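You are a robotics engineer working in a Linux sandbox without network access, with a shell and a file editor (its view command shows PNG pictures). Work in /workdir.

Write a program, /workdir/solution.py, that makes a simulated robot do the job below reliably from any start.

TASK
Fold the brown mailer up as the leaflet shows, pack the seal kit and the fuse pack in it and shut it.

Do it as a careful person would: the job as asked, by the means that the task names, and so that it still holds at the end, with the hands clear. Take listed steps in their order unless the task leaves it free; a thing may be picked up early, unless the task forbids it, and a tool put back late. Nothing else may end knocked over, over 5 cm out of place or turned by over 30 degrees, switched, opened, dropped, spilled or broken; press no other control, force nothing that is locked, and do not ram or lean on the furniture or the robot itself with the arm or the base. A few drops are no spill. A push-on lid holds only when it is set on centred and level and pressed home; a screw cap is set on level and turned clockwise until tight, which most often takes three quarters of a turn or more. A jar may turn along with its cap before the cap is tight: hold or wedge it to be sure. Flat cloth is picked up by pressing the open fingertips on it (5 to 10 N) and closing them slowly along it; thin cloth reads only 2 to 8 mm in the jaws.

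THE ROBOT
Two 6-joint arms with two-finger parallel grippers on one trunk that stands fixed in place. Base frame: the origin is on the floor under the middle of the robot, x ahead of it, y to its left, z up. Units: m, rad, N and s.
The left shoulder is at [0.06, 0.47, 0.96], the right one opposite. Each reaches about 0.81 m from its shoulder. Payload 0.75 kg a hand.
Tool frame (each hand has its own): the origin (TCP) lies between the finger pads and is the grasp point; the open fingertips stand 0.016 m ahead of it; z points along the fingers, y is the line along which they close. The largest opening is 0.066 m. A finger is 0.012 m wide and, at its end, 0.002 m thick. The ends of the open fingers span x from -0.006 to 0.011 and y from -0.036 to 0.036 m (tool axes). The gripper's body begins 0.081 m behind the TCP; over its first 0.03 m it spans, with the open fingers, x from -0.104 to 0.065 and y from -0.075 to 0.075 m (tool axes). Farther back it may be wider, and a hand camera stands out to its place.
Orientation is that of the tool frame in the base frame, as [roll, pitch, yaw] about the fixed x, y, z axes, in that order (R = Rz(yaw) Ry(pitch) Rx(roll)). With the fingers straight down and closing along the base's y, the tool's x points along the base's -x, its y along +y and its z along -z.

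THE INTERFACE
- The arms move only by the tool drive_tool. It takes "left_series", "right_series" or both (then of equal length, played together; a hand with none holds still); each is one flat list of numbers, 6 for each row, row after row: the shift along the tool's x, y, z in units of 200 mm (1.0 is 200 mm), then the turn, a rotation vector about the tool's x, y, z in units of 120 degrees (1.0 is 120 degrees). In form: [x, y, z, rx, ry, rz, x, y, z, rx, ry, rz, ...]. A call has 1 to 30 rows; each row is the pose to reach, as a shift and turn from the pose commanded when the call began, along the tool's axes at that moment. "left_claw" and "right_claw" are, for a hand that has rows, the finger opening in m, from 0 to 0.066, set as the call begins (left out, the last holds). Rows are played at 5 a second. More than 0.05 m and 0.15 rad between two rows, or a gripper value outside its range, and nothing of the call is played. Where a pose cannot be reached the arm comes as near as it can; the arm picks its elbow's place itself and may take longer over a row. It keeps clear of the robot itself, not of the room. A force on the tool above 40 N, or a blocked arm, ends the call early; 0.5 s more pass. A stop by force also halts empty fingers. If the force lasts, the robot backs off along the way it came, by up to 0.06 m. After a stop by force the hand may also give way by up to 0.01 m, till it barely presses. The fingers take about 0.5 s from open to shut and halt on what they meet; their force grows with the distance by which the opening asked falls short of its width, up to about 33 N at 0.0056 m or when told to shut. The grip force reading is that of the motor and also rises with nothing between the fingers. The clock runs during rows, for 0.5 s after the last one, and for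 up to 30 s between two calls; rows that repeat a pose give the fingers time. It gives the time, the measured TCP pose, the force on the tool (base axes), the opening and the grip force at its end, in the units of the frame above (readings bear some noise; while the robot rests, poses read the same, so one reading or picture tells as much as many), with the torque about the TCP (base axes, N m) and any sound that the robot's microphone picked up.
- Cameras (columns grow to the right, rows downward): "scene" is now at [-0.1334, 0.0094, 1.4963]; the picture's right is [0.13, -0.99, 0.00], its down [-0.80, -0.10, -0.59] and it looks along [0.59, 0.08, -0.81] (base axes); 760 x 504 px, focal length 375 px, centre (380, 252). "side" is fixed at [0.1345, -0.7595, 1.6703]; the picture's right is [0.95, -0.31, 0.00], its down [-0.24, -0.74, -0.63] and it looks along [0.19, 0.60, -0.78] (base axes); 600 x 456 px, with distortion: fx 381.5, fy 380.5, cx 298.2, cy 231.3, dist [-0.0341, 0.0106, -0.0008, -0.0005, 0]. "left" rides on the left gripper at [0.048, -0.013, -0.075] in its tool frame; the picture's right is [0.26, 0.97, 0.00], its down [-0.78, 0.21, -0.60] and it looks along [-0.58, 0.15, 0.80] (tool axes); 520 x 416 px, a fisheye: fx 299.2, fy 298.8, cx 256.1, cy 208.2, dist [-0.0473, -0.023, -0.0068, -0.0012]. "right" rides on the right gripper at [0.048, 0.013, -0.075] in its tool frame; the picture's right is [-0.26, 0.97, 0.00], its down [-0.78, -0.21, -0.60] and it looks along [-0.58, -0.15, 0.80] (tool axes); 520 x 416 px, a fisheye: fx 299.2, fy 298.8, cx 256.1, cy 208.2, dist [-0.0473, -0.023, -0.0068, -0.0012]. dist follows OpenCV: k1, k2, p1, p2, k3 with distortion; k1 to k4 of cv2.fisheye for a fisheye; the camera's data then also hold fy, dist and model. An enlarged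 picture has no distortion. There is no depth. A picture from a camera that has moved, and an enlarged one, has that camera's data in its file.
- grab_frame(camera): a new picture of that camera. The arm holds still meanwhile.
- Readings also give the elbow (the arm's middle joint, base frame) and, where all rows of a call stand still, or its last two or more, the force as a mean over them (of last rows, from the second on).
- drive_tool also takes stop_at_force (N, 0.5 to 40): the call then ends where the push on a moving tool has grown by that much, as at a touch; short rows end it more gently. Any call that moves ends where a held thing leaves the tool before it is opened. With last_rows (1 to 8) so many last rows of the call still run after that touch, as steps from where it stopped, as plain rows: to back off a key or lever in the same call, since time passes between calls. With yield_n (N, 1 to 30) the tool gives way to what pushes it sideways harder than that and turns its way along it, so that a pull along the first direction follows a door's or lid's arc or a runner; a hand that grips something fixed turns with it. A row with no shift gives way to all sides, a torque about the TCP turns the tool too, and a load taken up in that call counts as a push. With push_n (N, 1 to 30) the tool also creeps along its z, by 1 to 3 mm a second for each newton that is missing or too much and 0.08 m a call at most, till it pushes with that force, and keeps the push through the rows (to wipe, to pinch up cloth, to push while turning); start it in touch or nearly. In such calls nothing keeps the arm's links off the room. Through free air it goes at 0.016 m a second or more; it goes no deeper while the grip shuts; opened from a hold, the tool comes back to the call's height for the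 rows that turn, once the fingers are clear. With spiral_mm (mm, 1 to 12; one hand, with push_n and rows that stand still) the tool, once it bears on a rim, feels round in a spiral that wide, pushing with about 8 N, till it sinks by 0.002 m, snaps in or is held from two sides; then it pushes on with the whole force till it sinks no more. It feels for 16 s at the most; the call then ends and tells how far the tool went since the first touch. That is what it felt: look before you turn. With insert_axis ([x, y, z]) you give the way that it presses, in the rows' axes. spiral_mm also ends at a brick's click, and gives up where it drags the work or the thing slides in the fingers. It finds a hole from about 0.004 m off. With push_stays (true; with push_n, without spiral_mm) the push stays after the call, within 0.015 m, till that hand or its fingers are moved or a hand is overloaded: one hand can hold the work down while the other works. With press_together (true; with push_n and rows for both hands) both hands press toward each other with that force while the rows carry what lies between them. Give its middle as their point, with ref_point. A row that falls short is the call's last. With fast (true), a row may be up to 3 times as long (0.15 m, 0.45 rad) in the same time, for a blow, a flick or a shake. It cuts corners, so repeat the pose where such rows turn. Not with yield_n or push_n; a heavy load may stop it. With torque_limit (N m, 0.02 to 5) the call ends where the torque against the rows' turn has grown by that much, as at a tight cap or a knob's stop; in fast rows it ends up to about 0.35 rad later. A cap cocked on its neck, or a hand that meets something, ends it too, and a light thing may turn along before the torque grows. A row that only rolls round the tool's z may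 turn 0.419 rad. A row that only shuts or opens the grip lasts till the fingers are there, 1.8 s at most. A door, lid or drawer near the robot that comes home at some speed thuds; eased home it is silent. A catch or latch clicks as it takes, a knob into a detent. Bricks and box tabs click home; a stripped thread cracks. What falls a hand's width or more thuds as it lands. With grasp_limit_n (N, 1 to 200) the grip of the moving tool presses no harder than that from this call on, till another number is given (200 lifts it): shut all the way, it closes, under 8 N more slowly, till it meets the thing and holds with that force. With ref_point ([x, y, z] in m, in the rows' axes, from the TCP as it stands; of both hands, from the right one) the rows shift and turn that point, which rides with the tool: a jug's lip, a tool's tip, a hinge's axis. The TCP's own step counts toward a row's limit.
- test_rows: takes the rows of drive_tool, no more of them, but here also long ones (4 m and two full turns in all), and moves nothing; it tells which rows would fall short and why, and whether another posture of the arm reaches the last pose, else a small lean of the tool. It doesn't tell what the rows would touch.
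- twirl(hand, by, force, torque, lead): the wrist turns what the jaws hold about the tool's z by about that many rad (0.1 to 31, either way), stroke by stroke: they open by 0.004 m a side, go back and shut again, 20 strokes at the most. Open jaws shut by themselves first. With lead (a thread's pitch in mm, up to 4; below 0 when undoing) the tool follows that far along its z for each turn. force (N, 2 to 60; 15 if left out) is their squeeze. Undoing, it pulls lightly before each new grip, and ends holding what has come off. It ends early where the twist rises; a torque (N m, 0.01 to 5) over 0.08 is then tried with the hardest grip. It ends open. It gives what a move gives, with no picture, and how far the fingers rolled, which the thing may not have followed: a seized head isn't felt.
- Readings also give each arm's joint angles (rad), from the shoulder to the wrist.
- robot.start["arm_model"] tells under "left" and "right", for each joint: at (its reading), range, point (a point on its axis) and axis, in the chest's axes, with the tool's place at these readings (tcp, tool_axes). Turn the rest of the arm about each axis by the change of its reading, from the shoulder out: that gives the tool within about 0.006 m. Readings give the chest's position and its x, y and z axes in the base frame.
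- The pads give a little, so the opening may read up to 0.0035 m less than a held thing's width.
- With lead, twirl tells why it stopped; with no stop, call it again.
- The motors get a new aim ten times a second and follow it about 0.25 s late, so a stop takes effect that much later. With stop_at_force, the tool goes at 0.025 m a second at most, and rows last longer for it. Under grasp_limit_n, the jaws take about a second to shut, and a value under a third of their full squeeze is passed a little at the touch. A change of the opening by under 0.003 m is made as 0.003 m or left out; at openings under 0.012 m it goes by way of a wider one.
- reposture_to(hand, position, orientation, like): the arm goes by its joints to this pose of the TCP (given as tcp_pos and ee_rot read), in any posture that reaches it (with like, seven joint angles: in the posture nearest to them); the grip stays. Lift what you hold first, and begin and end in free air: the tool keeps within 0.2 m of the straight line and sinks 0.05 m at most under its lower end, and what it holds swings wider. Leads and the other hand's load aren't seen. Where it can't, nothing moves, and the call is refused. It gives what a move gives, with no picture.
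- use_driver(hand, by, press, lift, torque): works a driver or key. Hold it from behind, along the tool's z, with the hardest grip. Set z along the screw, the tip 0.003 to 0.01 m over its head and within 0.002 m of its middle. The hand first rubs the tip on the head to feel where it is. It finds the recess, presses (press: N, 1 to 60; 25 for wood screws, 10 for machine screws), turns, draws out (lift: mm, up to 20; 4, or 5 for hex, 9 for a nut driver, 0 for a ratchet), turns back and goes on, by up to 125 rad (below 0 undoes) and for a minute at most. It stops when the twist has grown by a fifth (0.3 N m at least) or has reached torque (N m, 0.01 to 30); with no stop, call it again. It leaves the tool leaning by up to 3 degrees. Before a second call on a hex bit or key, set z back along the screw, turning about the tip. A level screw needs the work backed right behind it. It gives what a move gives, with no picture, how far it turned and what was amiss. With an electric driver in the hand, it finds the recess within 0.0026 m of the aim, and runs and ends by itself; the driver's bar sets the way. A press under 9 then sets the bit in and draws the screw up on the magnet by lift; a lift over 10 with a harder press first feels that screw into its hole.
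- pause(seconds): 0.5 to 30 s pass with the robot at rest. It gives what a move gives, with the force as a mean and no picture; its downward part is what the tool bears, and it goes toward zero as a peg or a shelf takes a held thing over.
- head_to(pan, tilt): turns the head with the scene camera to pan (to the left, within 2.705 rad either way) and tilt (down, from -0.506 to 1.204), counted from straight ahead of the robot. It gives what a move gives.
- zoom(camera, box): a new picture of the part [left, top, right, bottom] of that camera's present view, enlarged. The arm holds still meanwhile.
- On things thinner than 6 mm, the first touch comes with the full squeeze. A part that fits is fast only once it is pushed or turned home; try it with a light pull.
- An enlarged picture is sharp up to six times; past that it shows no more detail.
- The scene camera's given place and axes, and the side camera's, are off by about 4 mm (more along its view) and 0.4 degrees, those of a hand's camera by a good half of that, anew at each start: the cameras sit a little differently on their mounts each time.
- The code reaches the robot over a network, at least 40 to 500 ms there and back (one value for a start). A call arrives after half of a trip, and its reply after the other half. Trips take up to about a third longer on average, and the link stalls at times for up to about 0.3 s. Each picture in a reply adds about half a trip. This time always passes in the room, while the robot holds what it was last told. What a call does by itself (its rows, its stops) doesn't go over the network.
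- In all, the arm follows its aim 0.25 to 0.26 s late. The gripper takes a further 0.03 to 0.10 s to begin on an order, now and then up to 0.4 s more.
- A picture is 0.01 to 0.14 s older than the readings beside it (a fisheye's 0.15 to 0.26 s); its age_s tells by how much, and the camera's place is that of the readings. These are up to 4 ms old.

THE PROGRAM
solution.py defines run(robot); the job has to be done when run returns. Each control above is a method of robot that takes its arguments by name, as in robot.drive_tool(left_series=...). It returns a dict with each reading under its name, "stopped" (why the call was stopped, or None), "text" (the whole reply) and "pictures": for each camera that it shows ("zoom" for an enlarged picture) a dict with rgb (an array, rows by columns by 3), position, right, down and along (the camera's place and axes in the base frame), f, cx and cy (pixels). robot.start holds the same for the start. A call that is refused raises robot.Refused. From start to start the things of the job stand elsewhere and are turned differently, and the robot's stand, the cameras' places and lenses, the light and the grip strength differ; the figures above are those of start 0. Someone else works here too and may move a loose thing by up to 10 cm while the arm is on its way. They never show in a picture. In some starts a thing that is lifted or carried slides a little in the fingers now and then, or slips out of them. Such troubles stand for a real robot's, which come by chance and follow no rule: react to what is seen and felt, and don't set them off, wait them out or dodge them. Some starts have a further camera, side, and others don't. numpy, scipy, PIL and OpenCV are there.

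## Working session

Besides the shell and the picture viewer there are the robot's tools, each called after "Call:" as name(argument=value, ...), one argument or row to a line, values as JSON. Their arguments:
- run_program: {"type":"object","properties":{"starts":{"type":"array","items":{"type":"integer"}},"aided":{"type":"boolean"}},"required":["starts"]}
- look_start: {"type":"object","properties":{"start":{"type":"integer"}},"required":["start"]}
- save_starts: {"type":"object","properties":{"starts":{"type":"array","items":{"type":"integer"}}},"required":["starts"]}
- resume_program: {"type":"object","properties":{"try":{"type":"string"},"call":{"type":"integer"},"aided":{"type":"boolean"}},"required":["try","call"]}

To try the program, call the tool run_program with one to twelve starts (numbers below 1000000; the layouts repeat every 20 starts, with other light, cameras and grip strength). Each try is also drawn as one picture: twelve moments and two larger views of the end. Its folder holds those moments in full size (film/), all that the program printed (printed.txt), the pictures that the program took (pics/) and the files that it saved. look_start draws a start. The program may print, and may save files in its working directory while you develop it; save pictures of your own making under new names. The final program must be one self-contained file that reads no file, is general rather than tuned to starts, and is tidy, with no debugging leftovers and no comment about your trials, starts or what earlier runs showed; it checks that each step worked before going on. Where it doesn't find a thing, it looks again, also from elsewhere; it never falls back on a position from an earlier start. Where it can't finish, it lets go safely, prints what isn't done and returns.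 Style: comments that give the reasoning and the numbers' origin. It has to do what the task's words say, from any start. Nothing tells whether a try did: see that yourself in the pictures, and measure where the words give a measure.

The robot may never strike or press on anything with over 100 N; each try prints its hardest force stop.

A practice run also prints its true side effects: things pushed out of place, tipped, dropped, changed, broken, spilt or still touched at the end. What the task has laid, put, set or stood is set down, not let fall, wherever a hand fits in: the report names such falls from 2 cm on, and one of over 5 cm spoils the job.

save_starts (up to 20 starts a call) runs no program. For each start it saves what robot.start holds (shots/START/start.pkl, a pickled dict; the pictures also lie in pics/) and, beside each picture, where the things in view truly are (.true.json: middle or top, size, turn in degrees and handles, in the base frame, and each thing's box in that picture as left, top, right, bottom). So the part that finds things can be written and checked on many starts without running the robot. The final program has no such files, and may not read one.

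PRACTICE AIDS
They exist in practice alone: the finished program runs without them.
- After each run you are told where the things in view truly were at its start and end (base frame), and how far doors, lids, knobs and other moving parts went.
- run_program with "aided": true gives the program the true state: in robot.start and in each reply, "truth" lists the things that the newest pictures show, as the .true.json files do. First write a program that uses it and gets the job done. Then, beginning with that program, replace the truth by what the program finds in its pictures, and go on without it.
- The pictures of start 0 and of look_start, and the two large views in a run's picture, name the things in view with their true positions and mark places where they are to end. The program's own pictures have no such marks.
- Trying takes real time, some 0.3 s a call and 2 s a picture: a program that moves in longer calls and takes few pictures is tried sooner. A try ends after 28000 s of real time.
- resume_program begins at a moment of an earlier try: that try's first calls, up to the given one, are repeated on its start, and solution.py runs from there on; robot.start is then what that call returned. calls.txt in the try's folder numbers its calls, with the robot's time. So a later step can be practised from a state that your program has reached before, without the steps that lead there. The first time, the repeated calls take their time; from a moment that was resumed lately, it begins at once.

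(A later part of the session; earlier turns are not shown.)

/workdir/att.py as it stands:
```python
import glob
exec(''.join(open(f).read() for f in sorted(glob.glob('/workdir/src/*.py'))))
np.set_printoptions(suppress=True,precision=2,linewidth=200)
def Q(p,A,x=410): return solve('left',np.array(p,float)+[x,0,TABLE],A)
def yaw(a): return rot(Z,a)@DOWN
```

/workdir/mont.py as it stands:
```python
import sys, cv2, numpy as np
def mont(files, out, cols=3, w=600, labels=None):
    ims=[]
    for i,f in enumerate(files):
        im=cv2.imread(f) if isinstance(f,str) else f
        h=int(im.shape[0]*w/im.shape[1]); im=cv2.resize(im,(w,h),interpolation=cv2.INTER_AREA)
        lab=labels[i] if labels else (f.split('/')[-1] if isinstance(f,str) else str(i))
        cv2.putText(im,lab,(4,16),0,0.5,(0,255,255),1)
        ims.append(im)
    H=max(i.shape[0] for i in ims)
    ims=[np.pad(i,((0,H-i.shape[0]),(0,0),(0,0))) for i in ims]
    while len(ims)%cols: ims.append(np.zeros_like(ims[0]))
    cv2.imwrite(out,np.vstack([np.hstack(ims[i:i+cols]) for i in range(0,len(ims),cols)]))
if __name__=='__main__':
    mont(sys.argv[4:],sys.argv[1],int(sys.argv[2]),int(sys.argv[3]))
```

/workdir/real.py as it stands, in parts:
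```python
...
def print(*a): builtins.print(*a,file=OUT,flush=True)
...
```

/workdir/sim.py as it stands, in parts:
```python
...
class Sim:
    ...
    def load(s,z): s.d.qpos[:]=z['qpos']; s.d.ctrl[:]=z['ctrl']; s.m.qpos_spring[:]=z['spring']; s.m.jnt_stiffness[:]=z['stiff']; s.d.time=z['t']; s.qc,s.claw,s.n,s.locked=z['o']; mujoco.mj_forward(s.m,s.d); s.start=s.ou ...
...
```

```bash
cd /workdir && cat over.py real.py ed.py lg.sh tmp/all.py tmp/x.py
```

```text
# ---- dev overlay: truth instead of vision
LONG={'front':'front wall','back':'back wall','lid':'lid','tuck':'tuck flap'}
for s_ in SIDE:
    for a_,b_ in(('front ear',)*2,('back ear',)*2,('wing','lid wing'),('outer','outer wall'),('top','wall top'),('inner','inner wall')): LONG[s_+' '+a_]=s_+' '+b_
TR={}; LAST={}
def remember(r):
    TR.update({t['name'].replace('brown mailer ',''):t for t in r.get('truth',[])}); LAST['n']=LAST.get('n',-1)+1; LAST['t']=r.get('time',LAST.get('t'))
    if r.get('pictures'): LAST['pic']=list(r['pictures'].values())[0]; LAST['seen']=[t['name'] for t in r.get('truth',[])]
    if r.get('stopped'): print('STOP',LAST['n'],r['stopped'][:90])
    for k in r:
        if 'reach' in k or 'body' in k or 'sound' in k or 'heard' in k: print('  >',LAST['n'],k,str(r[k])[:100])
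    return r
class Spy:
    def __init__(s,robot): s.r=robot; s.start=remember(robot.start); s.Refused=robot.Refused
    def __getattr__(s,n): return lambda **k:(snapshot(),remember(getattr(s.r,n)(**k)))[1]
def true_state():
    m=TR['brown mailer']; psi=m['yaw']+90
    if 'left outer wall' in TR and 'right outer wall' in TR:
        d=np.array(TR['left outer wall']['pivot'])-TR['right outer wall']['pivot']; psi+=np.clip(np.degrees(np.arctan2(-d[0],d[1]))-psi,-.5,.5)
    return dict(x=m['centre'][0]*1000,y=m['centre'][1]*1000,yaw=psi,**{n:TR.get(l,{}).get('now',89. if n in('back','front') and TR.get('left outer wall',{}).get('now',0)>80 else 0.) for n,l in LONG.items()})
def brief(st): return '%.0f %.0f %.1f | '%(st['x'],st['y'],st['yaw'])+' '.join('%s=%.0f'%(''.join(w[0] for w in n.split()) if ' ' in n else n,st[n]) for n in LONG if abs(st[n]-LAST.get('st',{}).get(n,0))>1.5)
def tell(s,tag):
    st=true_state(); print(LAST['n'],'%.0fs'%LAST['t'],tag,brief(st),'tilt %s'%TR['brown mailer']['tilt'] if TR['brown mailer']['tilt'] else '','w',*[round(s.arms[h].width) for h in SIDE],'e',*[round(np.linalg.norm(s.arms[h].pose()[0]-s.arms[h].aim()[0])) for h in SIDE])
    LAST['st']={n:st[n] if abs(st[n]-LAST.get('st',{}).get(n,0))>1.5 else LAST.get('st',{}).get(n,0) for n in LONG}
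FIX=[0,0,0,0,0]; SHOTS=[]
def fix(x,y,yaw):
    p=rot(Z,FIX[4])@[x-FIX[0],y-FIX[1],0]; return p[0]+FIX[2],p[1]+FIX[3],yaw+FIX[4]
def fixed_state():
    st=true_state(); st['x'],st['y'],st['yaw']=fix(st['x'],st['y'],st['yaw']); return st
def true_item(n): return np.array(fix(TR[n]['centre'][0]*1000,TR[n]['centre'][1]*1000,TR[n]['yaw']))
def record(s,tag,pts):
    import copy
    if not REAL: return
    s.sight.zoom(pts); SHOTS.append(dict(tag=tag,n=LAST['n'],pic=LAST['pic'],arms={h:dict(a.__dict__) for h,a in s.arms.arm.items()},twist=s.sight.twist,state=fixed_state(),seen=LAST['seen'],items={n:true_item(n) for n in CARTONS if n in TR}))
def look(s,tag=''):
    record(s,tag,np.r_[corners((230,-250,740),(600,250,740)),[[560,0,985]]])
    tell(s,tag); s.state=fixed_state()
    if tag in('packed',): print('   ',[(TR[n]['centre'],TR[n]['yaw'],TR[n].get('tilt')) for n in CARTONS])
def find(s,n):
    record(s,'wide '+n,corners((220,-560,740),(760,560,740))); record(s,'near '+n,carton_body((260,260,0),(*true_item(n)[:2],0))); return true_item(n)
cal0=Job.calibrate
def calibrate(s):
    cal0(s); st=true_state(); FIX[:]=st['x'],st['y'],s.state['x'],s.state['y'],s.state['yaw']-st['yaw']; print('cal',np.round(FIX,1),*[(s.arms[h].offset*1000).round() for h in SIDE])
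Job.look=look; Job.tell=tell; Job.find=find; Job.calibrate=calibrate; REAL=False

def trace(j,shift=-33):
    go=j.go
    def go2(hand,*a,**k):
        go(hand,*a,**k); e=j.arms[hand].pose()[0]-j.arms[hand].aim()[0]; print('   ',LAST['n'],hand,j.tip(hand,shift).round(1),'e',e.round(1),brief(true_state()))
    j.go=go2
Job.trace=trace
np.set_printoptions(suppress=True)

LOG={}
import pickle
def snapshot():
    j=LAST.get('job')
    if j: LOG[LAST['n']]=pickle.dumps((LAST['n'],{h:a.__dict__ for h,a in j.arms.arm.items()},{k:v for k,v in j.sight.__dict__.items() if k not in('robot','arms','whole','debug')},{k:v for k,v in j.__dict__.items() if k not in('robot','arms','sight','go','look')},FIX,TR))
def restore(j,z):
    n,A,S,J,F,T=pickle.loads(z); LAST['n']+=n; FIX[:]=F; TR.update({**T,**TR}); j.sight.__dict__.update(S); j.__dict__.update(J)
    for h in A: j.arms[h].__dict__.update(A[h])
"""real.py [stay=RUN:n] stmts|file.py ... : build solution.py for an aided run (prints go to log.txt)"""
import sys,glob,pickle
src=''.join(open(f).read() for f in sorted(glob.glob('src/*.py')))+open('over.py').read()
stay=[a[5:].split(':') for a in sys.argv if a.startswith('stay=')]; sys.argv=[a for a in sys.argv if not a.startswith('stay=')]
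if stay:
    D=glob.glob(f'runs/{stay[0][0]}*')[0]; L=pickle.load(open(D+'/log.pkl','rb')); n=int(stay[0][1]); z=pickle.loads(L[n]); y=pickle.loads(L[n-1])
    for h in z[1]: z[1][h].update({k:y[1][h][k] for k in('command','goal','force','sense')})
    src+='\nSTAY=%r\n'%pickle.dumps(z)
else: src+='\nSTAY=None\n'
src+='''
import pickle,builtins,traceback
REAL=True; OUT=open('log.txt','w')
def print(*a): builtins.print(*a,file=OUT,flush=True)
def run(robot):
    j=Job(Spy(robot)); LAST['job']=j
    if STAY: restore(j,STAY)
    def side(): j.robot.zoom(camera='side',box=[190,100,400,260])
    try:
'''+''.join('        %s\n'%a for x in sys.argv[1:] for a in (open(x).read().splitlines() if x.endswith('.py') else [x]))+'''    except Failed as e: print('FAILED',e); j.look('failed')
    except Exception: print(traceback.format_exc()[-600:])
    finally: pickle.dump(LOG,open('log.pkl','wb')); pickle.dump(SHOTS,open('shots.pkl','wb'))
'''
open('solution.py','w').write(src)
"""helpers for editing the sources"""
import glob,re
def sub(old,new,count=1):
    F=[f for f in glob.glob('/workdir/src/*.py') if old in open(f).read()]
    assert len(F)==1,(old,F); s=open(F[0]).read(); assert count!=1 or s.count(old)==1,('many',old); open(F[0],'w').write(s.replace(old,new))
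def put(new,name=None):
    """replace a def by name (first def in new), keeping its place"""
    new=new.strip('\n')+'\n'; m=re.search(r'^( *)def (\w+)',new,re.M); ind,name=m[1],name or m[2]
    pat=re.compile(r'^%sdef %s\(.*?\n(?=\n*(?: {0,%d}\S|\Z))'%(ind,name,len(ind)),re.M|re.S)
    F=[f for f in glob.glob('/workdir/src/*.py') if pat.search(open(f).read())]; assert len(F)==1,(name,F)
    s=open(F[0]).read(); assert len(pat.findall(s))==1,name; open(F[0],'w').write(pat.sub(lambda _:new,s))
#!/bin/bash
# lg.sh [grep pattern]: logs of the newest run
cd /workdir; date; N=$(ls runs | sort -V | tail -1 | cut -d_ -f1)
for D in runs/${N}_*; do echo "== $D"; grep -E "${1:-.}" $D/log.txt | cut -c1-170; done
j.calibrate(); j.look('cal')
for n in CARTONS: j.clear_away(n)
j.look('clear'); j.slide_blank(); j.raise_wall('back'); j.raise_wall('front'); j.fold_side('left'); j.fold_side('right')
for n in CARTONS: j.pack(n)
j.fold_wings(); j.tuck_in(); j.press_lid()
h='left'; j.sweep(h); j.square('right'); j.roll_in(h); j.look('locked'); j.fold_side('right')
```

```bash
cd /workdir && for r in 065 066; do echo == $r; cat runs/${r}_start8/log.txt | cut -c1-170; done; cat tmp/poses.py
```

```text
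== 065
163 378s swept 415 -1 0.0 | front=71 back=68 lid=-21 lfe=102 lbe=102 lo=93 lt=48 li=27 rfe=-9 rbe=-9  w 66 0 e 4 4
164 380s held 415 -1 0.0 | lfe=91 lbe=92 lo=88 lt=51 li=45  w 26 0 e 5 4
168 389s pulled 414 -1 -0.5 | front=90  w 25 2 e 5 2
174 400s pulled 414 -2 0.3 | lbe=89 li=43  w 25 2 e 6 3
175 402s down 414 -2 0.3 | lt=96 li=50  w 25 2 e 3 3
180 412s low 416 0 0.3 | back=90 lo=89 lt=98 li=60  w 32 30 e 4 1
181 414s pinched 419 -8 0.5 | lt=69 li=111  w 11 30 e 4 1
182 415s loose 419 -8 0.5 |   w 11 30 e 4 1
  > 183 heard click, click
187 424s locked 419 -7 1.2 | lt=80 li=99  w 39 30 e 4 1
193 447s ear 419 -7 1.2 | rbe=153  w 0 0 e 3 2
197 461s ear 419 -7 1.2 | rfe=172 rbe=89  w 0 0 e 3 5
200 466s ears 419 -7 1.2 | rfe=101  w 0 0 e 3 2
202 470s   z -0.1 419 -7 1.2 |   w 0 66 e 3 3
203 473s   met [-0.3 -0.6  0. ] 419 -7 1.2 |   w 0 66 e 3 1
205 480s pried 419 -7 1.2 | ri=20  w 0 66 e 3 2
210 493s free 419 -7 1.2 | ro=90 ri=22  w 0 40 e 3 0
213 500s swept 419 -7 1.2 | ro=87 rt=39 ri=48  w 0 66 e 3 3
STOP 214 stopped in row 2 (right hand): the held thing left the tool; the commanded pose is now the
STOP 215 stopped in row 2 (right hand): the held thing left the tool; the commanded pose is now the
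216 505s held 419 -7 1.2 | rt=45 ri=67  w 0 24 e 3 2
219 513s down 419 -7 1.2 | rfe=89 rt=66 ri=88  w 0 24 e 2 5
221 516s low 419 -7 1.2 | ro=89 ri=97  w 0 32 e 2 8
222 518s pinched 421 1 1.5 | ro=90 rt=68 ri=112  w 0 11 e 2 7
223 519s loose 421 1 1.5 |   w 0 12 e 2 7
228 528s locked 334 -172 1.5 | ro=52 rt=38 ri=65 tilt 74 w 0 39 e 2 1
== 066
165 383s swept 415 -1 0.0 | front=71 back=68 lid=-21 lfe=118 lbe=111 lo=98 lt=20 li=25 rfe=-9 rbe=-9  w 66 0 e 6 4
166 384s held 415 -1 0.0 | lfe=105 lbe=105 lo=95 lt=37 li=27  w 21 0 e 5 4
170 394s pulled 415 -2 -0.6 | front=87 lfe=91 lbe=97 lo=90 lt=46 li=25  w 21 2 e 4 2
176 404s pulled 416 -3 -0.3 | front=92 lbe=90 li=22  w 21 2 e 4 3
177 406s 66 416 -3 -0.3 | lfe=89 lo=86 lt=76  w 21 2 e 6 3
178 407s 55 416 -3 -0.3 | lt=91 li=37  w 20 2 e 8 3
179 408s down 416 -3 -0.3 | lo=89 lt=98 li=50  w 20 2 e 2 3
184 418s low 416 -2 0.0 | back=88 li=59  w 32 30 e 2 2
185 420s pinched 419 -8 0.5 | lo=90 lt=73 li=107  w 11 30 e 4 2
186 421s loose 419 -8 0.5 | lt=75  w 11 30 e 4 2
  > 187 heard click, click
191 429s locked 419 -8 0.9 | lt=80 li=99  w 40 30 e 3 2
197 452s ear 419 -8 0.9 | rbe=155  w 0 0 e 2 2
201 466s ear 419 -9 0.9 | front=89 rfe=172 rbe=90  w 0 0 e 2 4
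204 471s ears 419 -9 0.9 | rfe=101  w 0 0 e 2 3
206 476s   z -0.1 419 -9 0.9 |   w 0 66 e 2 2
207 478s   met [ 0.  -1.2  0.2] 419 -8 0.9 |   w 0 66 e 2 1
209 486s pried 419 -9 0.9 | ri=20  w 0 66 e 2 1
214 498s free 419 -8 0.9 | ro=90 ri=21  w 0 40 e 2 2
217 505s swept 419 -8 0.9 | rt=18 ri=45  w 0 66 e 2 4
218 506s held 419 -8 0.9 | rbe=94 rt=20 ri=62  w 0 22 e 2 2
221 514s 66 420 -7 0.9 | rbe=90 ro=88 rt=23 ri=102  w 0 21 e 3 4
222 515s 55 419 -7 0.9 | rfe=90 ro=90 rt=18 ri=133 tilt 3 w 0 20 e 3 4
223 516s down 418 -9 0.6 | ri=136  w 0 19 e 3 5
225 520s low 418 -8 0.6 |   w 0 32 e 3 2
226 523s pinched 422 0 0.5 | rt=57 ri=123  w 0 10 e 3 3
227 524s loose 421 1 0.5 | rt=59 ri=120  w 0 11 e 3 2
232 532s locked 421 -45 4.1 | ro=52 rt=32 ri=78  w 0 40 e 3 2
import sys,pickle; sys.path.insert(0,'/workdir')
from att import *
L=pickle.load(open(sys.argv[1]+'/log.pkl','rb')); h=sys.argv[2]; sh=float(sys.argv[3])
for n in range(int(sys.argv[4]),int(sys.argv[5])+1):
    _,A,S,J,F,T=pickle.loads(L[n]); a=Arm.__new__(Arm); a.__dict__.update(A[h]); st=J['state']
    f=lambda pr:(((pr[0]-pr[1][:,1]*sh*a.width/2*SIDE[h])-[st['x'],st['y'],TABLE])@rot(Z,st['yaw'])).round(1)
    print(n,f(a.pose()),f(a.aim()),'w %.1f'%a.width,a.force.round(),[T.get(h+' '+k,{}).get('now') for k in('outer wall','wall top','inner wall')],[T.get(k,{}).get('now') for k in('back wall','front wall',h+' back ear',h+' front ear')],T['brown mailer']['centre'],T['brown mailer']['tilt'])
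```

```bash
cd /workdir && cat sim.py loc.py
```

```text
"""Local stand-in for the robot (my own rough model)."""
import sys,json,glob,pickle,time,mujoco,os
for f in('a_base','b_arm','c_mailer'): exec(open(f'/workdir/src/{f}.py').read())
LONG={'front':'front wall','back':'back wall','lid':'lid','tuck':'tuck flap'}
for s_ in SIDE:
    for a_,b_ in(('front ear',)*2,('back ear',)*2,('wing','lid wing'),('outer','outer wall'),('top','wall top'),('inner','inner wall')): LONG[s_+' '+a_]=s_+' '+b_
V=lambda v:' '.join('%.6g'%x for x in np.ravel(v)); M=lambda v:V(np.array(v,float)/1000)
ITEMS={'seal kit':(125,52,19),'fuse pack':(110,48,18)}
def layout(st):
    T={}
    for f in glob.glob(f'/workdir/shots/{st%20}/pics/*.true.json'):
        for t in json.load(open(f))['things']: T.setdefault(t['name'],t)
    return T
def build(st,P):
    T=layout(st); m=T['brown mailer']; psi=m['yaw']+90; meshes=[]
    def mesh(pts): meshes.append(f'<mesh name="m{len(meshes)}" vertex="{M(pts)}"/>'); return f'm{len(meshes)-1}'
    def panel(n):
        par,way,cr,o=PANELS[n]; area=cv2.contourArea(o.astype(np.float32))
        c=f'name="{n}" mass="{area*0.5e-6}" friction="{P["card"]}" contype="2" conaffinity="3" rgba=".85 .65 .42 1"'
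        g=f'<geom type="box" pos="{M([*o.mean(0),THICK/2])}" size="{M([*np.abs(o-o.mean(0)).min(0),THICK/2])}" {c}/>' if len(o)==4 else f'<geom type="mesh" mesh="{mesh([[*p,z] for p in o for z in(0,THICK)])}" {c}/>'
        k=P['k']*np.linalg.norm(o[0]-o[-1])/1000
        j=f'<joint name="{n}" pos="{M(way*cr+Z*THICK/2)}" axis="{V(np.cross(way,Z))}" stiffness="{k}" damping="{k*0.02}" armature="3e-5" frictionloss="{k*0.105}" solimpfriction="0.99 0.99 0.001" solreffriction="0.005 1" range="-90 {110 if n[-3:] in ("top","ner") else 175}" solreflimit="0.005 1" solimplimit="0.99 0.998 0.001"/>' if par else '<freejoint name="floor"/>'
        pos='' if par else f'pos="{m["centre"][0]} {m["centre"][1]} 0.74" euler="0 0 {psi}"'
        return f'<body name="{n}" {pos}>{j}{g}'+''.join(panel(c) for c in PANELS if PANELS[c][0]==n)+'</body>'
    def arm(h):
        K=STIFFNESS/1000; J=lambda i,ax:f'<joint name="{h}{i}" axis="{ax}" damping="{K[i]*0.1}" armature="{K[i]*0.002}" frictionloss="{K[i]*FRICTION[i]}" solimpfriction="0.99 0.99 0.001" solreffriction="0.005 1"/>'
        ct='contype="4" conaffinity="11"' if h=='left' else 'contype="8" conaffinity="7"'
        G=lambda n,x:f'<geom name="{h}:{n}" {x} {ct} mass="0.05" friction="{P["finger"]}" rgba=".2 .2 .22 1"/>'
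        box=lambda n,lo,hi:G(n,f'gap="{P["near"]/1000}" type="box" pos="{M((np.array(lo)+hi)/2+[0,0,HAND])}" size="{M((np.array(hi)-lo)/2)}"')
        fing=''.join(f'<body gravcomp="1"><joint name="{h}f{s}" type="slide" axis="0 {s} 0" damping="60" armature="0.2"/>'+G(f'finger{s}',f'type="mesh" condim="4" priority="1" solref="0.012 1" solimp="0.98 0.998 0.001" mesh="{mesh([[x*w,s*y,HAND-d] for d,w,ys in((0.1,6,(0.6,2)),(4,7,(0.6,3.5)),(63,28,(10,26)),(88,20,(10,26))) for x in(1,-1) for y in ys])}"')+''.join(G(f'finger{s}{x}{d}',f'type="sphere" size="0.001" pos="{M([x*5,s*0.9,HAND-d])}" priority="1"').replace('mass="0.05"','mass="0"') for x in(1,-1) for d in(1,4))+'</body>' for s in(1,-1))
        hand=box('rail',(-30,-75,-116),(25,75,-91))+box('motor',(-25,-25,-200),(25,25,-116))+box('d405',(-115,-22,-151),(-60,22,-106))+box('mount',(-60,-15,-151),(-25,15,-125))+box('fish',(40,-13*SIDE[h]-11,-110),(65,-13*SIDE[h]+11,-86))
        return f'''<body pos="{M(shoulder(h))}" gravcomp="1">{J(0,"0 0 1")}{J(1,"0 1 0")}{G("upper",f'type="box" pos="0.01 0 .16" size=".03 .035 .16"')}
<body pos="{M([UPPER_X,0,UPPER_Z])}" gravcomp="1">{J(2,"0 1 0")}{J(3,"0 0 1")}{G("fore",'type="box" pos="0 0 .15" size=".022 .035 .16"')}
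<body pos="0 0 .3" gravcomp="1">{J(4,"0 1 0")}{J(5,"0 0 1")}{hand}{fing}</body></body></body>'''
    lf=[max(.6,m['centre'][0]+.305)+.045,m['centre'][1]+.07,.872]
    items=''.join(f'<body name="{n}" pos="{T[n]["centre"][0]} {T[n]["centre"][1]} {0.74+s[2]/2000}" euler="0 0 {T[n]["yaw"]}"><freejoint name="{n}"/><geom name="{n}" type="box" size="{M(np.array(s)/2)}" mass="0.04" friction="0.5" contype="1" conaffinity="3" rgba="{c} 1"/></body>' for (n,s),c in zip(ITEMS.items(),('.15 .35 .7','.95 .75 .15')))
    body=panel('floor')+arm('left')+arm('right')
    act=''.join(f'<position joint="{h}{i}" kp="{STIFFNESS[i]/1000}"/>' for h in SIDE for i in range(6))+''.join(f'<position joint="{h}f{s}" kp="11800" forcerange="-{P["grip"]} {P["grip"]}"/>' for h in SIDE for s in(1,-1))
    return f'''<mujoco><option timestep="0.002" integrator="implicitfast" cone="elliptic" impratio="10" iterations="30" tolerance="1e-7"><flag multiccd="enable"/></option>
<default><geom solref="0.005 1" solimp="0.99 0.998 0.001"/></default><asset>{''.join(meshes)}</asset><worldbody>
<geom name="table" type="plane" pos="0.5 0 0.74" size=".39 .6 .1" friction="{P['table']}" contype="1" conaffinity="3" rgba=".33 .3 .3 1"/>
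<geom name="deck" type="box" pos="0 0 0.823" size=".18 .6 .01" contype="1" conaffinity="3" rgba=".28 .27 .27 1"/>
<geom name="leaflet" type="box" pos="{V(lf)}" xyaxes="{V(rot(Y,18)[:,:2].T)}" size=".002 .21 .139" contype="1" conaffinity="3" rgba="1 .95 .88 1"/>
{items}{body}</worldbody><equality>{''.join(f'<joint joint1="{h}f1" joint2="{h}f-1" solref="0.005 1" solimp="0.99 0.99 0.001"/>' for h in SIDE)}</equality><actuator>{act}</actuator></mujoco>'''
class Sim:
    class Refused(Exception): pass
    def __init__(s,st,**P):
        s.P=P={'card':.5,'finger':.6,'table':.55,'k':1.,'set':1.,'grip':30,'off':0,'near':6,**P}; s.m=m=mujoco.MjModel.from_xml_string(build(st,P)); s.d=d=mujoco.MjData(m)
        real=pickle.load(open(f'/workdir/shots/{st%20}/start.pkl','rb')); s.rng=np.random.default_rng(st)
        s.ix={h:[m.joint(f'{h}{i}').qposadr[0] for i in range(6)] for h in SIDE}; s.names=[n for n in PANELS if n!='floor']; s.hx=[m.joint(n).qposadr[0] for n in s.names]
        s.off={h:s.rng.normal(size=6)*[.015,.015,.015,.04,.04,.04]*P['off'] for h in SIDE}
        s.qc={h:Arm(h,real).reading for h in SIDE}; s.claw={h:.033 for h in SIDE}; s.n=0; s.film=[]; s.locked=set(); s.touch={}; s.view=None
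        for i,h in enumerate(SIDE):
            d.qpos[s.ix[h]]=s.qc[h]+s.off[h]; d.ctrl[6*i:6*i+6]=s.target(h)
            for k in(1,-1): d.joint(f'{h}f{k}').qpos=.033
        d.ctrl[12:]=.033; s.gn=[m.geom(i).name for i in range(m.ngeom)]; s.faces={}; s.run(0.2); s.start=s.out()
        s.cam=dict(position=np.array([-0.1356,0,1.4944]),along=np.array([np.cos(.95),0,-np.sin(.95)]),right=np.array([0,-1.,0]),f=375.,cx=380.,cy=252.); s.cam['down']=np.cross(s.cam['along'],s.cam['right'])
    def save(s): return dict(qpos=s.d.qpos.copy(),ctrl=s.d.ctrl.copy(),spring=s.m.qpos_spring.copy(),stiff=s.m.jnt_stiffness.copy(),t=s.d.time,o=(dict(s.qc),dict(s.claw),s.n,set(s.locked)))
    def load(s,z): s.d.qpos[:]=z['qpos']; s.d.ctrl[:]=z['ctrl']; s.m.qpos_spring[:]=z['spring']; s.m.jnt_stiffness[:]=z['stiff']; s.d.time=z['t']; s.qc,s.claw,s.n,s.locked=z['o']; mujoco.mj_forward(s.m,s.d); s.start=s.out()
    def target(s,h):
        q=s.qc[h]; tip,R,A,O=chain(h,q); return q-SAG*np.cross(A,O[3]+100*R[:,2]-O)[:,2]+s.off[h]
    def run(s,T):
        m,d=s.m,s.d; c0=d.ctrl[:12].copy(); c1=np.r_[s.target('left'),s.target('right')]; n=max(1,int(round(T/0.04))); cl=np.repeat([s.claw['left'],s.claw['right']],2); Fs=[]
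        for i in range(n):
            d.ctrl[:12]=c0+(c1-c0)*(i+1)/n; d.ctrl[12:]+=np.clip(cl-d.ctrl[12:],-.0027,.0027)
            if i>20 and abs(d.qvel).max()<0.05: d.time+=0.04
            else: mujoco.mj_step(m,d,20)
            if i>=n-5: Fs.append(s.forces())
            a=np.degrees(d.qpos[s.hx]); r=np.degrees(m.qpos_spring[s.hx]); e=a-r; sg=np.sign(e); f=s.P['set']
            for e0,c,rate in((20.3,.55*f,1),(13.7,.6*f,.008)):
                r=r+rate*sg*np.maximum(0,abs(a-r)-e0-(1/c-1)*abs(r))*c
            m.qpos_spring[s.hx]=np.radians(r)
        for h in SIDE:
            b=d.body(h+' inner'); f=d.body('floor'); p=f.xmat.reshape(3,3).T@(b.xpos+b.xmat.reshape(3,3)@[0,.229*SIDE[h],.0014]-f.xpos)*1000
            if h not in s.locked and abs(p[1]*SIDE[h]-91.8)<1.8 and p[2]<7 and d.joint(h+' inner').qpos>1:
                s.locked.add(h); print('   click',h)
                for k in(' outer',' top',' inner'): j=m.joint(h+k); m.qpos_spring[j.qposadr]=np.pi/2; j.stiffness=3
        F={h:np.median([f[h] for f in Fs],0) for h in SIDE}
        s.F=F
        if s.view: s.film.append((s.n+1,d.qpos.copy()))
        return max(np.linalg.norm(f) for f in F.values())
    def forces(s):
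        m,d=s.m,s.d
        F={h:np.zeros(3) for h in SIDE}; w=np.zeros(6)
        for i in range(d.ncon):
            c=d.contact[i]; a,b=s.gn[c.geom1],s.gn[c.geom2]
            if ':' in a+b or {a,b}&{'leaflet','deck'} or({a,b}&set(ITEMS) and not {a,b}<={'table','floor',*ITEMS}):
                mujoco.mj_contactForce(m,d,i,w); f=c.frame.reshape(3,3).T@w[:3]
                for g,k in((a,-1),(b,1)):
                    if ':' in g: F[g.split(':')[0]]+=k*f
                if 'finger' not in a+b or {a,b}&{'leaflet','deck'}: s.touch[a+'/'+b]=max(s.touch.get(a+'/'+b,-99),round(float(w[0]),1) if w[0]>0 else -round(float(c.dist)*1000))
        return F
    def state(s):
        f=s.d.body('floor'); R=f.xmat.reshape(3,3)
        return dict(x=f.xpos[0]*1000,y=f.xpos[1]*1000,yaw=np.degrees(np.arctan2(R[1,0],R[0,0])),**dict(zip(s.names,np.degrees(s.d.qpos[s.hx]))))
    def out(s,stopped=None,pics={}):
        d=s.d; r={'stopped':stopped,'pictures':pics,'time':d.time,'text':''}; s.n+=1
        if s.touch: print('   touch',s.n,' '.join('%s=%s'%(k.replace('left','L').replace('right','R'),'%gN'%v if v>0 else '%gmm'%-v) for k,v in s.touch.items())); s.touch={}
        for h in SIDE if not pics else ():
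            q=d.qpos[s.ix[h]]-s.off[h]; p,R=chain(h,q)[:2]; g=-SIDE[h]
            r[h+'_tcp_pos']=(p-TIP*R[:,2])/1000; r[h+'_ee_rot']=Rotation.from_matrix(R).as_euler('xyz'); r[h+'_joint angles']=np.insert(q*[g,1,1,g,1,g],2,0); r[h+'_gripper_width']=max(0,2*d.joint(h+'f1').qpos[0])
        T=[]
        for n,b in(('brown mailer','floor'),*((k,k) for k in ITEMS)):
            R=d.body(b).xmat.reshape(3,3); T.append(dict(name=n,centre=d.body(b).xpos.round(3).tolist(),yaw=round(np.degrees(np.arctan2(R[1,0],R[0,0]))-90*(b=='floor'),1),tilt=round(np.degrees(np.arccos(min(1,R[2,2]))))))
        for n in s.names: T.append(dict(name='brown mailer '+LONG[n],now=round(float(np.degrees(d.joint(n).qpos[0])),1),pivot=d.joint(n).xanchor.round(3).tolist()))
        r['truth']=T; return r
    def drive_tool(s,**k):
        H=[h for h in SIDE if h+'_series' in k]; rows={}; warn=set(); lim=3 if k.get('fast') else 1
        for h in H:
            p0,R0=chain(h,s.qc[h])[:2]; p0=p0-TIP*R0[:,2]; pp,RR=p0,R0; q=s.qc[h]; rows[h]=[]
            for r in np.reshape(k[h+'_series'],(-1,6)):
                p=p0+R0@r[:3]*200; R=R0@Rotation.from_rotvec(r[3:]*120,degrees=True).as_matrix(); q1=solve(h,p+TIP*R[:,2],R,q)
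                if np.linalg.norm(p-pp)>50*lim or Rotation.from_matrix(RR.T@R).magnitude()>0.15*lim: raise s.Refused('row too long %.1f %.3f'%(np.linalg.norm(p-pp),Rotation.from_matrix(RR.T@R).magnitude()))
                if min((q1-Q_MIN).min(),(Q_MAX-q1).min())<0.12: warn.add(h+' limit q%d'%(1+np.argmin(np.minimum(q1-Q_MIN,Q_MAX-q1))))
                if q1[4]<0.2: warn.add(h+' singular')
                if abs(q1-q).max()>0.4: warn.add(h+' jump')
                pp,RR,q=p,R,q1; rows[h].append(q)
            assert len(rows[h])<=30
            if h+'_claw' in k: s.claw[h]=k[h+'_claw']/2 if k[h+'_claw']>0 else -0.002
        if warn: print('   WARN',s.n+1,warn)
        stop=None
        for i in range(len(rows[h])):
            for h in H: s.qc[h]=rows[h][i]
            F=s.run(0.2)
            if s.P.get('trace')==s.n+1: print('    ',i,*[f.round(1) for f in s.F.values()],*['%s=%.0f'%kv for kv in s.state().items() if abs(kv[1])>2])
            if F>35:
                stop='force'; print('   STOP',s.n+1,'row',i,{h:f.round() for h,f in s.F.items()})
                for h in SIDE: s.qc[h]=s.d.qpos[s.ix[h]]-s.off[h]; s.qc[h]=2*s.qc[h]+s.off[h]-s.target(h)
                break
        s.run(0.8); return s.out(stop)
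    def reposture_to(s,hand,position,orientation,like=None):
        R=Rotation.from_euler('xyz',orientation).as_matrix(); q=solve(hand,np.array(position)*1000+TIP*R[:,2],R); q0=s.qc[hand]
        for t in np.linspace(0,1,8): s.qc[hand]=q0+(q-q0)*t; s.run(0.2)
        s.run(0.8); return s.out()
    def pause(s,seconds): s.run(seconds+0.3); return s.out()
    def head_to(s,pan,tilt): return s.out()
    def grab_frame(s,camera): s.d.time+=0.5; return s.out(pics={camera:dict(s.cam,rgb=s.render(s.cam,760,504))})
    def zoom(s,camera,box):
        l,t,r,b=box; k=min(760/(r-l),504/(b-t)); c=dict(s.cam,f=375*k,cx=(380-l)*k,cy=(252-t)*k); s.d.time+=0.5
        return s.out(pics={'zoom':dict(c,rgb=s.render(c,int((r-l)*k),int((b-t)*k)))})
    def polys(s,g):
        if g not in s.faces:
            from scipy.spatial import ConvexHull
            m=s.m; k=m.geom_dataid[g]
            P=m.mesh_vert[m.mesh_vertadr[k]:][:m.mesh_vertnum[k]].astype(float) if m.geom_type[g]==7 else np.array([[x,y,z] for x in(1,-1) for y in(1,-1) for z in((0,-1) if m.geom_type[g]==0 else(1,-1))])*m.geom_size[g]
            F=[]
            for e in ConvexHull(P).equations:
                if any(n@e[:3]>0.9999 for _,n in F): continue
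                Q=P[abs(P@e[:3]+e[3])<2e-5]; c=Q-Q.mean(0); a=c[0]; F.append((Q[np.argsort(np.arctan2(c@np.cross(e[:3],a),c@a))],e[:3]))
            s.faces[g]=F
        return s.faces[g]
    def render(s,c,W,H,lines=False):
        im=np.full((H,W,3),170,np.uint8); zb=np.zeros((H,W),np.float32); C=np.array([c['right'],c['down'],c['along']]); L=unit([-.3,.25,1])
        for g in range(s.m.ngeom):
            if s.m.geom_type[g]==2: continue
            if lines and s.gn[g].split(':')[-1] in('upper','leaflet','fore'): continue
            R=s.d.geom_xmat[g].reshape(3,3); t=C@(s.d.geom_xpos[g]-c['position'])
            for Q,n in s.polys(g):
                P=Q@(C@R).T+t; nc=C@R@n; k=nc@P[0]
                if k>=-1e-6: continue
                if P[:,2].min()<0.05:
                    O=[]
                    for a,b in zip(P,np.roll(P,-1,0)):
                        if a[2]>=.05: O.append(a)
                        if (a[2]<.05)!=(b[2]<.05): O.append(a+(b-a)*(.05-a[2])/(b[2]-a[2]))
                    if not O: continue
                    P=np.array(O)
                uv=P[:,:2]/P[:,2:]*c['f']+[c['cx']-.5,c['cy']-.5]; x0,y0=np.maximum(0,np.floor(uv.min(0))).astype(int); x1,y1=np.minimum([W,H],np.ceil(uv.max(0))+1).astype(int)
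                if x1<=x0 or y1<=y0: continue
                gx=np.arange(x0,x1,dtype=np.float32)[None]; gy=np.arange(y0,y1,dtype=np.float32)[:,None]; dist=None; mid=uv.mean(0)
                for a,b in zip(uv,np.roll(uv,-1,0)):
                    e=unit([a[1]-b[1],b[0]-a[0]]); e*=np.sign(e@(mid-a)); dd=float(e[0])*(gx-float(a[0]))+float(e[1])*(gy-float(a[1])); dist=dd if dist is None else np.minimum(dist,dd)
                iz=(float(nc[0]/k/c['f'])*(gx+.5-float(c['cx']))+float(nc[2]/k))+float(nc[1]/k/c['f'])*(gy+.5-float(c['cy'])); mk=(dist>0)&(iz>zb[y0:y1,x0:x1])
                col=s.m.geom_rgba[g,:3]*255*(0.62+0.38*(R@n)@L)*(2 if lines and ':' in s.gn[g] else 1)
                zb[y0:y1,x0:x1][mk]=iz[mk]; im[y0:y1,x0:x1][mk]=col
                if lines: im[y0:y1,x0:x1][mk&(dist<0.6)]=col*0.5
        return im if lines else cv2.GaussianBlur(im,(0,0),0.7)
    def sheet(s,out,az=180,el=30,at=(0,0,60),span=420,n=12,cols=4,calls=None,W=360,H=270):
        F=[f for f in s.film if not calls or calls[0]<=f[0]<=calls[1]]; q=s.d.qpos.copy(); ims=[]
        for i in np.linspace(0,len(F)-1,n).round().astype(int):
            s.d.qpos[:]=F[i][1]; mujoco.mj_kinematics(s.m,s.d); a=-np.array([cos(az)*cos(el),sin(az)*cos(el),sin(el)]); r=unit(np.cross(a,Z))
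            c=dict(position=s.d.body('floor').xpos+np.array(at)/1000-a*0.6,along=a,right=r,down=np.cross(a,r),f=W*600/span,cx=W/2,cy=H/2)
            im=s.render(c,W,H,True); cv2.putText(im,str(F[i][0]),(3,14),0,.5,(255,255,0)); ims.append(im)
        s.d.qpos[:]=q; mujoco.mj_kinematics(s.m,s.d); cv2.imwrite(out,np.vstack([np.hstack(ims[i:i+cols]) for i in range(0,n,cols)])[:,:,::-1])
"""loc.py start from_snapshot steps... [-v az,el,span,first,last,n,z] [k=v]"""
import sys,glob,pickle,time,traceback
from sim import Sim
import os; os.system('rm -f tmp/a.png'); A=sys.argv[1:]; st=int(A[0]); P={a.split('=')[0]:float(a.split('=')[1]) for a in A if '=' in a}; view=A[A.index('-v')+1] if '-v' in A else None
G={}; exec(''.join(open(f).read() for f in sorted(glob.glob('src/*.py')))+open('over.py').read(),G)
s=Sim(st,**P); s.view=view
if P.get('clear',1) and A[1]=='-':
    for n,y in(('seal kit',.4),('fuse pack',-.4)): s.d.joint(n).qpos[:2]=.5,y*1.15
if A[1]!='-': s.load(pickle.load(open(f'tmp/snap_{st}_{A[1]}.pkl','rb')))
if A[1]=='-':
    for h in('left','right'): s.reposture_to(h,[.33,.52*G['SIDE'][h],.976],[3.1416,0,3.1416])
    s.start=s.out()
s.n=0; j=G['Job'](G['Spy'](s)); j.look('begin'); t=time.time()
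for h in j.arms.arm: j.arms[h].command=s.qc[h]
try:
    for a in A[2:]:
        if a=='-v': break
        if '=' in a: continue
        f,*args=a.split(':'); getattr(j,f)(*[x.replace('-',' ') for x in args])
        if not set(P)-{'trace','near'}: pickle.dump(s.save(),open(f'tmp/snap_{st}_{a}.pkl','wb'))
except Exception: print(traceback.format_exc()[-300:])
print('real %.0fs'%(time.time()-t))
if view:
    v=[float(x) for x in view.split(',')]; s.sheet('tmp/a.png',v[0],v[1],(0,v[7] if len(v)>7 else 0,v[6] if len(v)>6 else 70),v[2],int(v[5]) if len(v)>5 else 12,calls=v[3:5] or None)
```

```bash
cd /workdir && grep -E "pried|free|swept|held|down|low |pinched|locked" runs/056_start{4,8}/log.txt | cut -c1-170; cat tmp/sh.py; python - <<'E'
import pickle
for r in ('056_start4','066_start8'):
    S=pickle.load(open(f'runs/{r}/shots.pkl','rb')); print([(i,s['tag'],s['n']) for i,s in enumerate(S)])
E
sed -n '/def sweep/,/def square/p;/def roll_in/,/def fold_side/p' bak/src_056/f_job.py
```

```text
runs/056_start4/log.txt:85 138s pried 304 -1 -0.3 | lbe=17  w 66 0 e 1 4
runs/056_start4/log.txt:115 218s pried 413 0 -0.3 | lfe=22  w 66 0 e 3 3
runs/056_start4/log.txt:154 320s pried 416 -3 0.0 | lt=2 li=16  w 66 0 e 1 3
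runs/056_start4/log.txt:159 331s free 416 -3 0.0 | back=68 lbe=66 lo=45  w 40 0 e 1 3
runs/056_start4/log.txt:163 338s held 416 -3 0.0 | lfe=104 lbe=105 lo=94 lt=47 li=46  w 50 0 e 4 3
runs/056_start4/log.txt:174 358s down 415 -4 0.3 | back=91 lt=84 li=54  w 50 2 e 2 4
runs/056_start4/log.txt:180 366s pinched 420 -11 0.5 | back=87 lt=69 li=111  w 10 30 e 3 1
runs/056_start4/log.txt:186 374s locked 419 -9 1.2 | lt=80 li=99  w 40 30 e 2 1
runs/056_start4/log.txt:204 426s pried 419 -9 1.2 | ri=19  w 0 66 e 5 1
runs/056_start4/log.txt:209 437s free 419 -9 1.2 | ro=90 ri=21  w 0 40 e 5 1
runs/056_start4/log.txt:213 445s held 419 -9 1.2 | ro=87 rt=56 ri=47  w 0 50 e 5 1
runs/056_start4/log.txt:216 452s down 419 -9 1.2 | rfe=96 ro=90 rt=92  w 0 50 e 2 1
runs/056_start4/log.txt:219 456s pinched 424 2 0.5 | rfe=90 rt=69 ri=111  w 0 10 e 2 3
runs/056_start4/log.txt:225 463s locked 424 0 0.0 | rbe=90 rt=80 ri=100  w 0 40 e 2 3
runs/056_start4/log.txt:267 548s held 418 1 3.5 | rw=88  w 2 0 e 1 3
runs/056_start8/log.txt:85 159s pried 302 0 0.3 | lbe=24  w 66 0 e 3 4
runs/056_start8/log.txt:114 245s pried 412 1 0.3 | lfe=23  w 66 0 e 3 5
runs/056_start8/log.txt:153 357s pried 415 -1 0.0 | lt=2 li=10  w 66 0 e 2 3
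runs/056_start8/log.txt:158 369s free 415 -1 0.0 | back=69 lbe=68 lo=47 lt=3  w 40 0 e 1 3
runs/056_start8/log.txt:162 378s held 415 -1 0.0 | lfe=107 lbe=107 lo=95 lt=46 li=47  w 50 0 e 5 3
runs/056_start8/log.txt:173 400s down 415 -1 0.0 | back=91 lt=65 li=75  w 50 2 e 2 3
runs/056_start8/log.txt:179 411s pinched 419 -10 1.2 | back=86 lt=68 li=112  w 10 30 e 2 2
runs/056_start8/log.txt:185 420s locked 338 205 14.1 | front=83 back=78 lfe=82 lbe=77 lo=51 lt=40 li=64 tilt 59 w 40 30 e 4 2
import sys,pickle; sys.path.insert(0,'/workdir')
from mont import mont
S=pickle.load(open(sys.argv[1]+'/shots.pkl','rb')); print([(i,s['tag']) for i,s in enumerate(S)])
I=[int(a) for a in sys.argv[4:]] or range(len(S))
mont([S[i]['pic']['rgb'][:,:,::-1].copy() for i in I],'tmp/a.png',int(sys.argv[2]),int(sys.argv[3]),['%d %s'%(i,S[i]['tag']) for i in I])
[(0, 'cal', 51), (1, 'wide seal kit', 52), (2, 'near seal kit', 53), (3, 'wide fuse pack', 62), (4, 'near fuse pack', 63), (5, 'clear', 72), (6, 'slid', 78), (7, 'up', 96), (8, 'back', 107), (9, 'up', 125), (10, 'front', 137), (11, 'ears', 149), (12, 'free', 159), (13, 'locked', 186), (14, 'ears', 199), (15, 'free', 209), (16, 'locked', 225), (17, 'wide seal kit', 227), (18, 'near seal kit', 228), (19, 'packed', 238), (20, 'wide fuse pack', 240), (21, 'near fuse pack', 241), (22, 'packed', 251), (23, 'out', 261), (24, 'failed', 269)]
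[(0, 'locked', 191), (1, 'ears', 204), (2, 'free', 214), (3, 'locked', 232)]
    def sweep(self, hand):
        def to(*where):
            return self.over_side(hand, *where)

        self.go(hand, to(205, 50, 30, OPEN), claw=OPEN)
        self.go(hand, to(150, 55, 30, OPEN), to(120, 75, 30, OPEN, 1), to(100, 84, 25, OPEN, 1.5), speed=70)
        self.go(hand, to(80, 86, 22, OPEN, 1.5), to(62, 78, 20, OPEN, 1.5, 1), to(52, 68, 18, OPEN, 1, 1), speed=50)
        self.go(hand, to(56, 64, 18, 50, 0, 1), claw=50, speed=40)
        self.tell('held')

    def square(self, hand):
    def roll_in(self, hand):
        def to(*where):
            return self.over_side(hand, *where)

        helper = OTHER[hand]
        self.go(hand, to(52, 58, 12, 50, 0, 1), to(52, 38, 0, 50, 0, 2), to(55, 29, -9, 50, 0, 2), speed=30)
        self.tell('down')
        if self.arms[helper].width > 0.8:
            self.go(helper, self.arms[helper].aim())
            self.arms.grip([helper], 30)
            self.leave([helper], back=60, up=60)
        self.arms.grip([hand], 32)
        self.go(hand, to(69, 20, -9, 32, 0, 1), speed=30)
        self.arms.grip([hand], 0)
        self.tell('pinched')
        self.arms.grip([hand], 0, grasp_limit_n=5)
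        p, R = self.arms[hand].pose()[0], self.arms[hand].aim()[1]
        self.go(hand, (p, R), (p - 2 * Z, R, -6 * Z), (p - 4 * Z, R, -12 * Z), speed=10, dwell=2)
        self.go(hand, (p - 4 * Z, R))
        self.arms.grip([hand], 40, grasp_limit_n=200)
        self.leave([hand], up=75)

    def fold_side(self, hand):
```

```bash
cd /workdir && python tmp/sh.py runs/056_start4 3 560 11 12 13 14 15 16 >/dev/null
```

```text
(no output)
```

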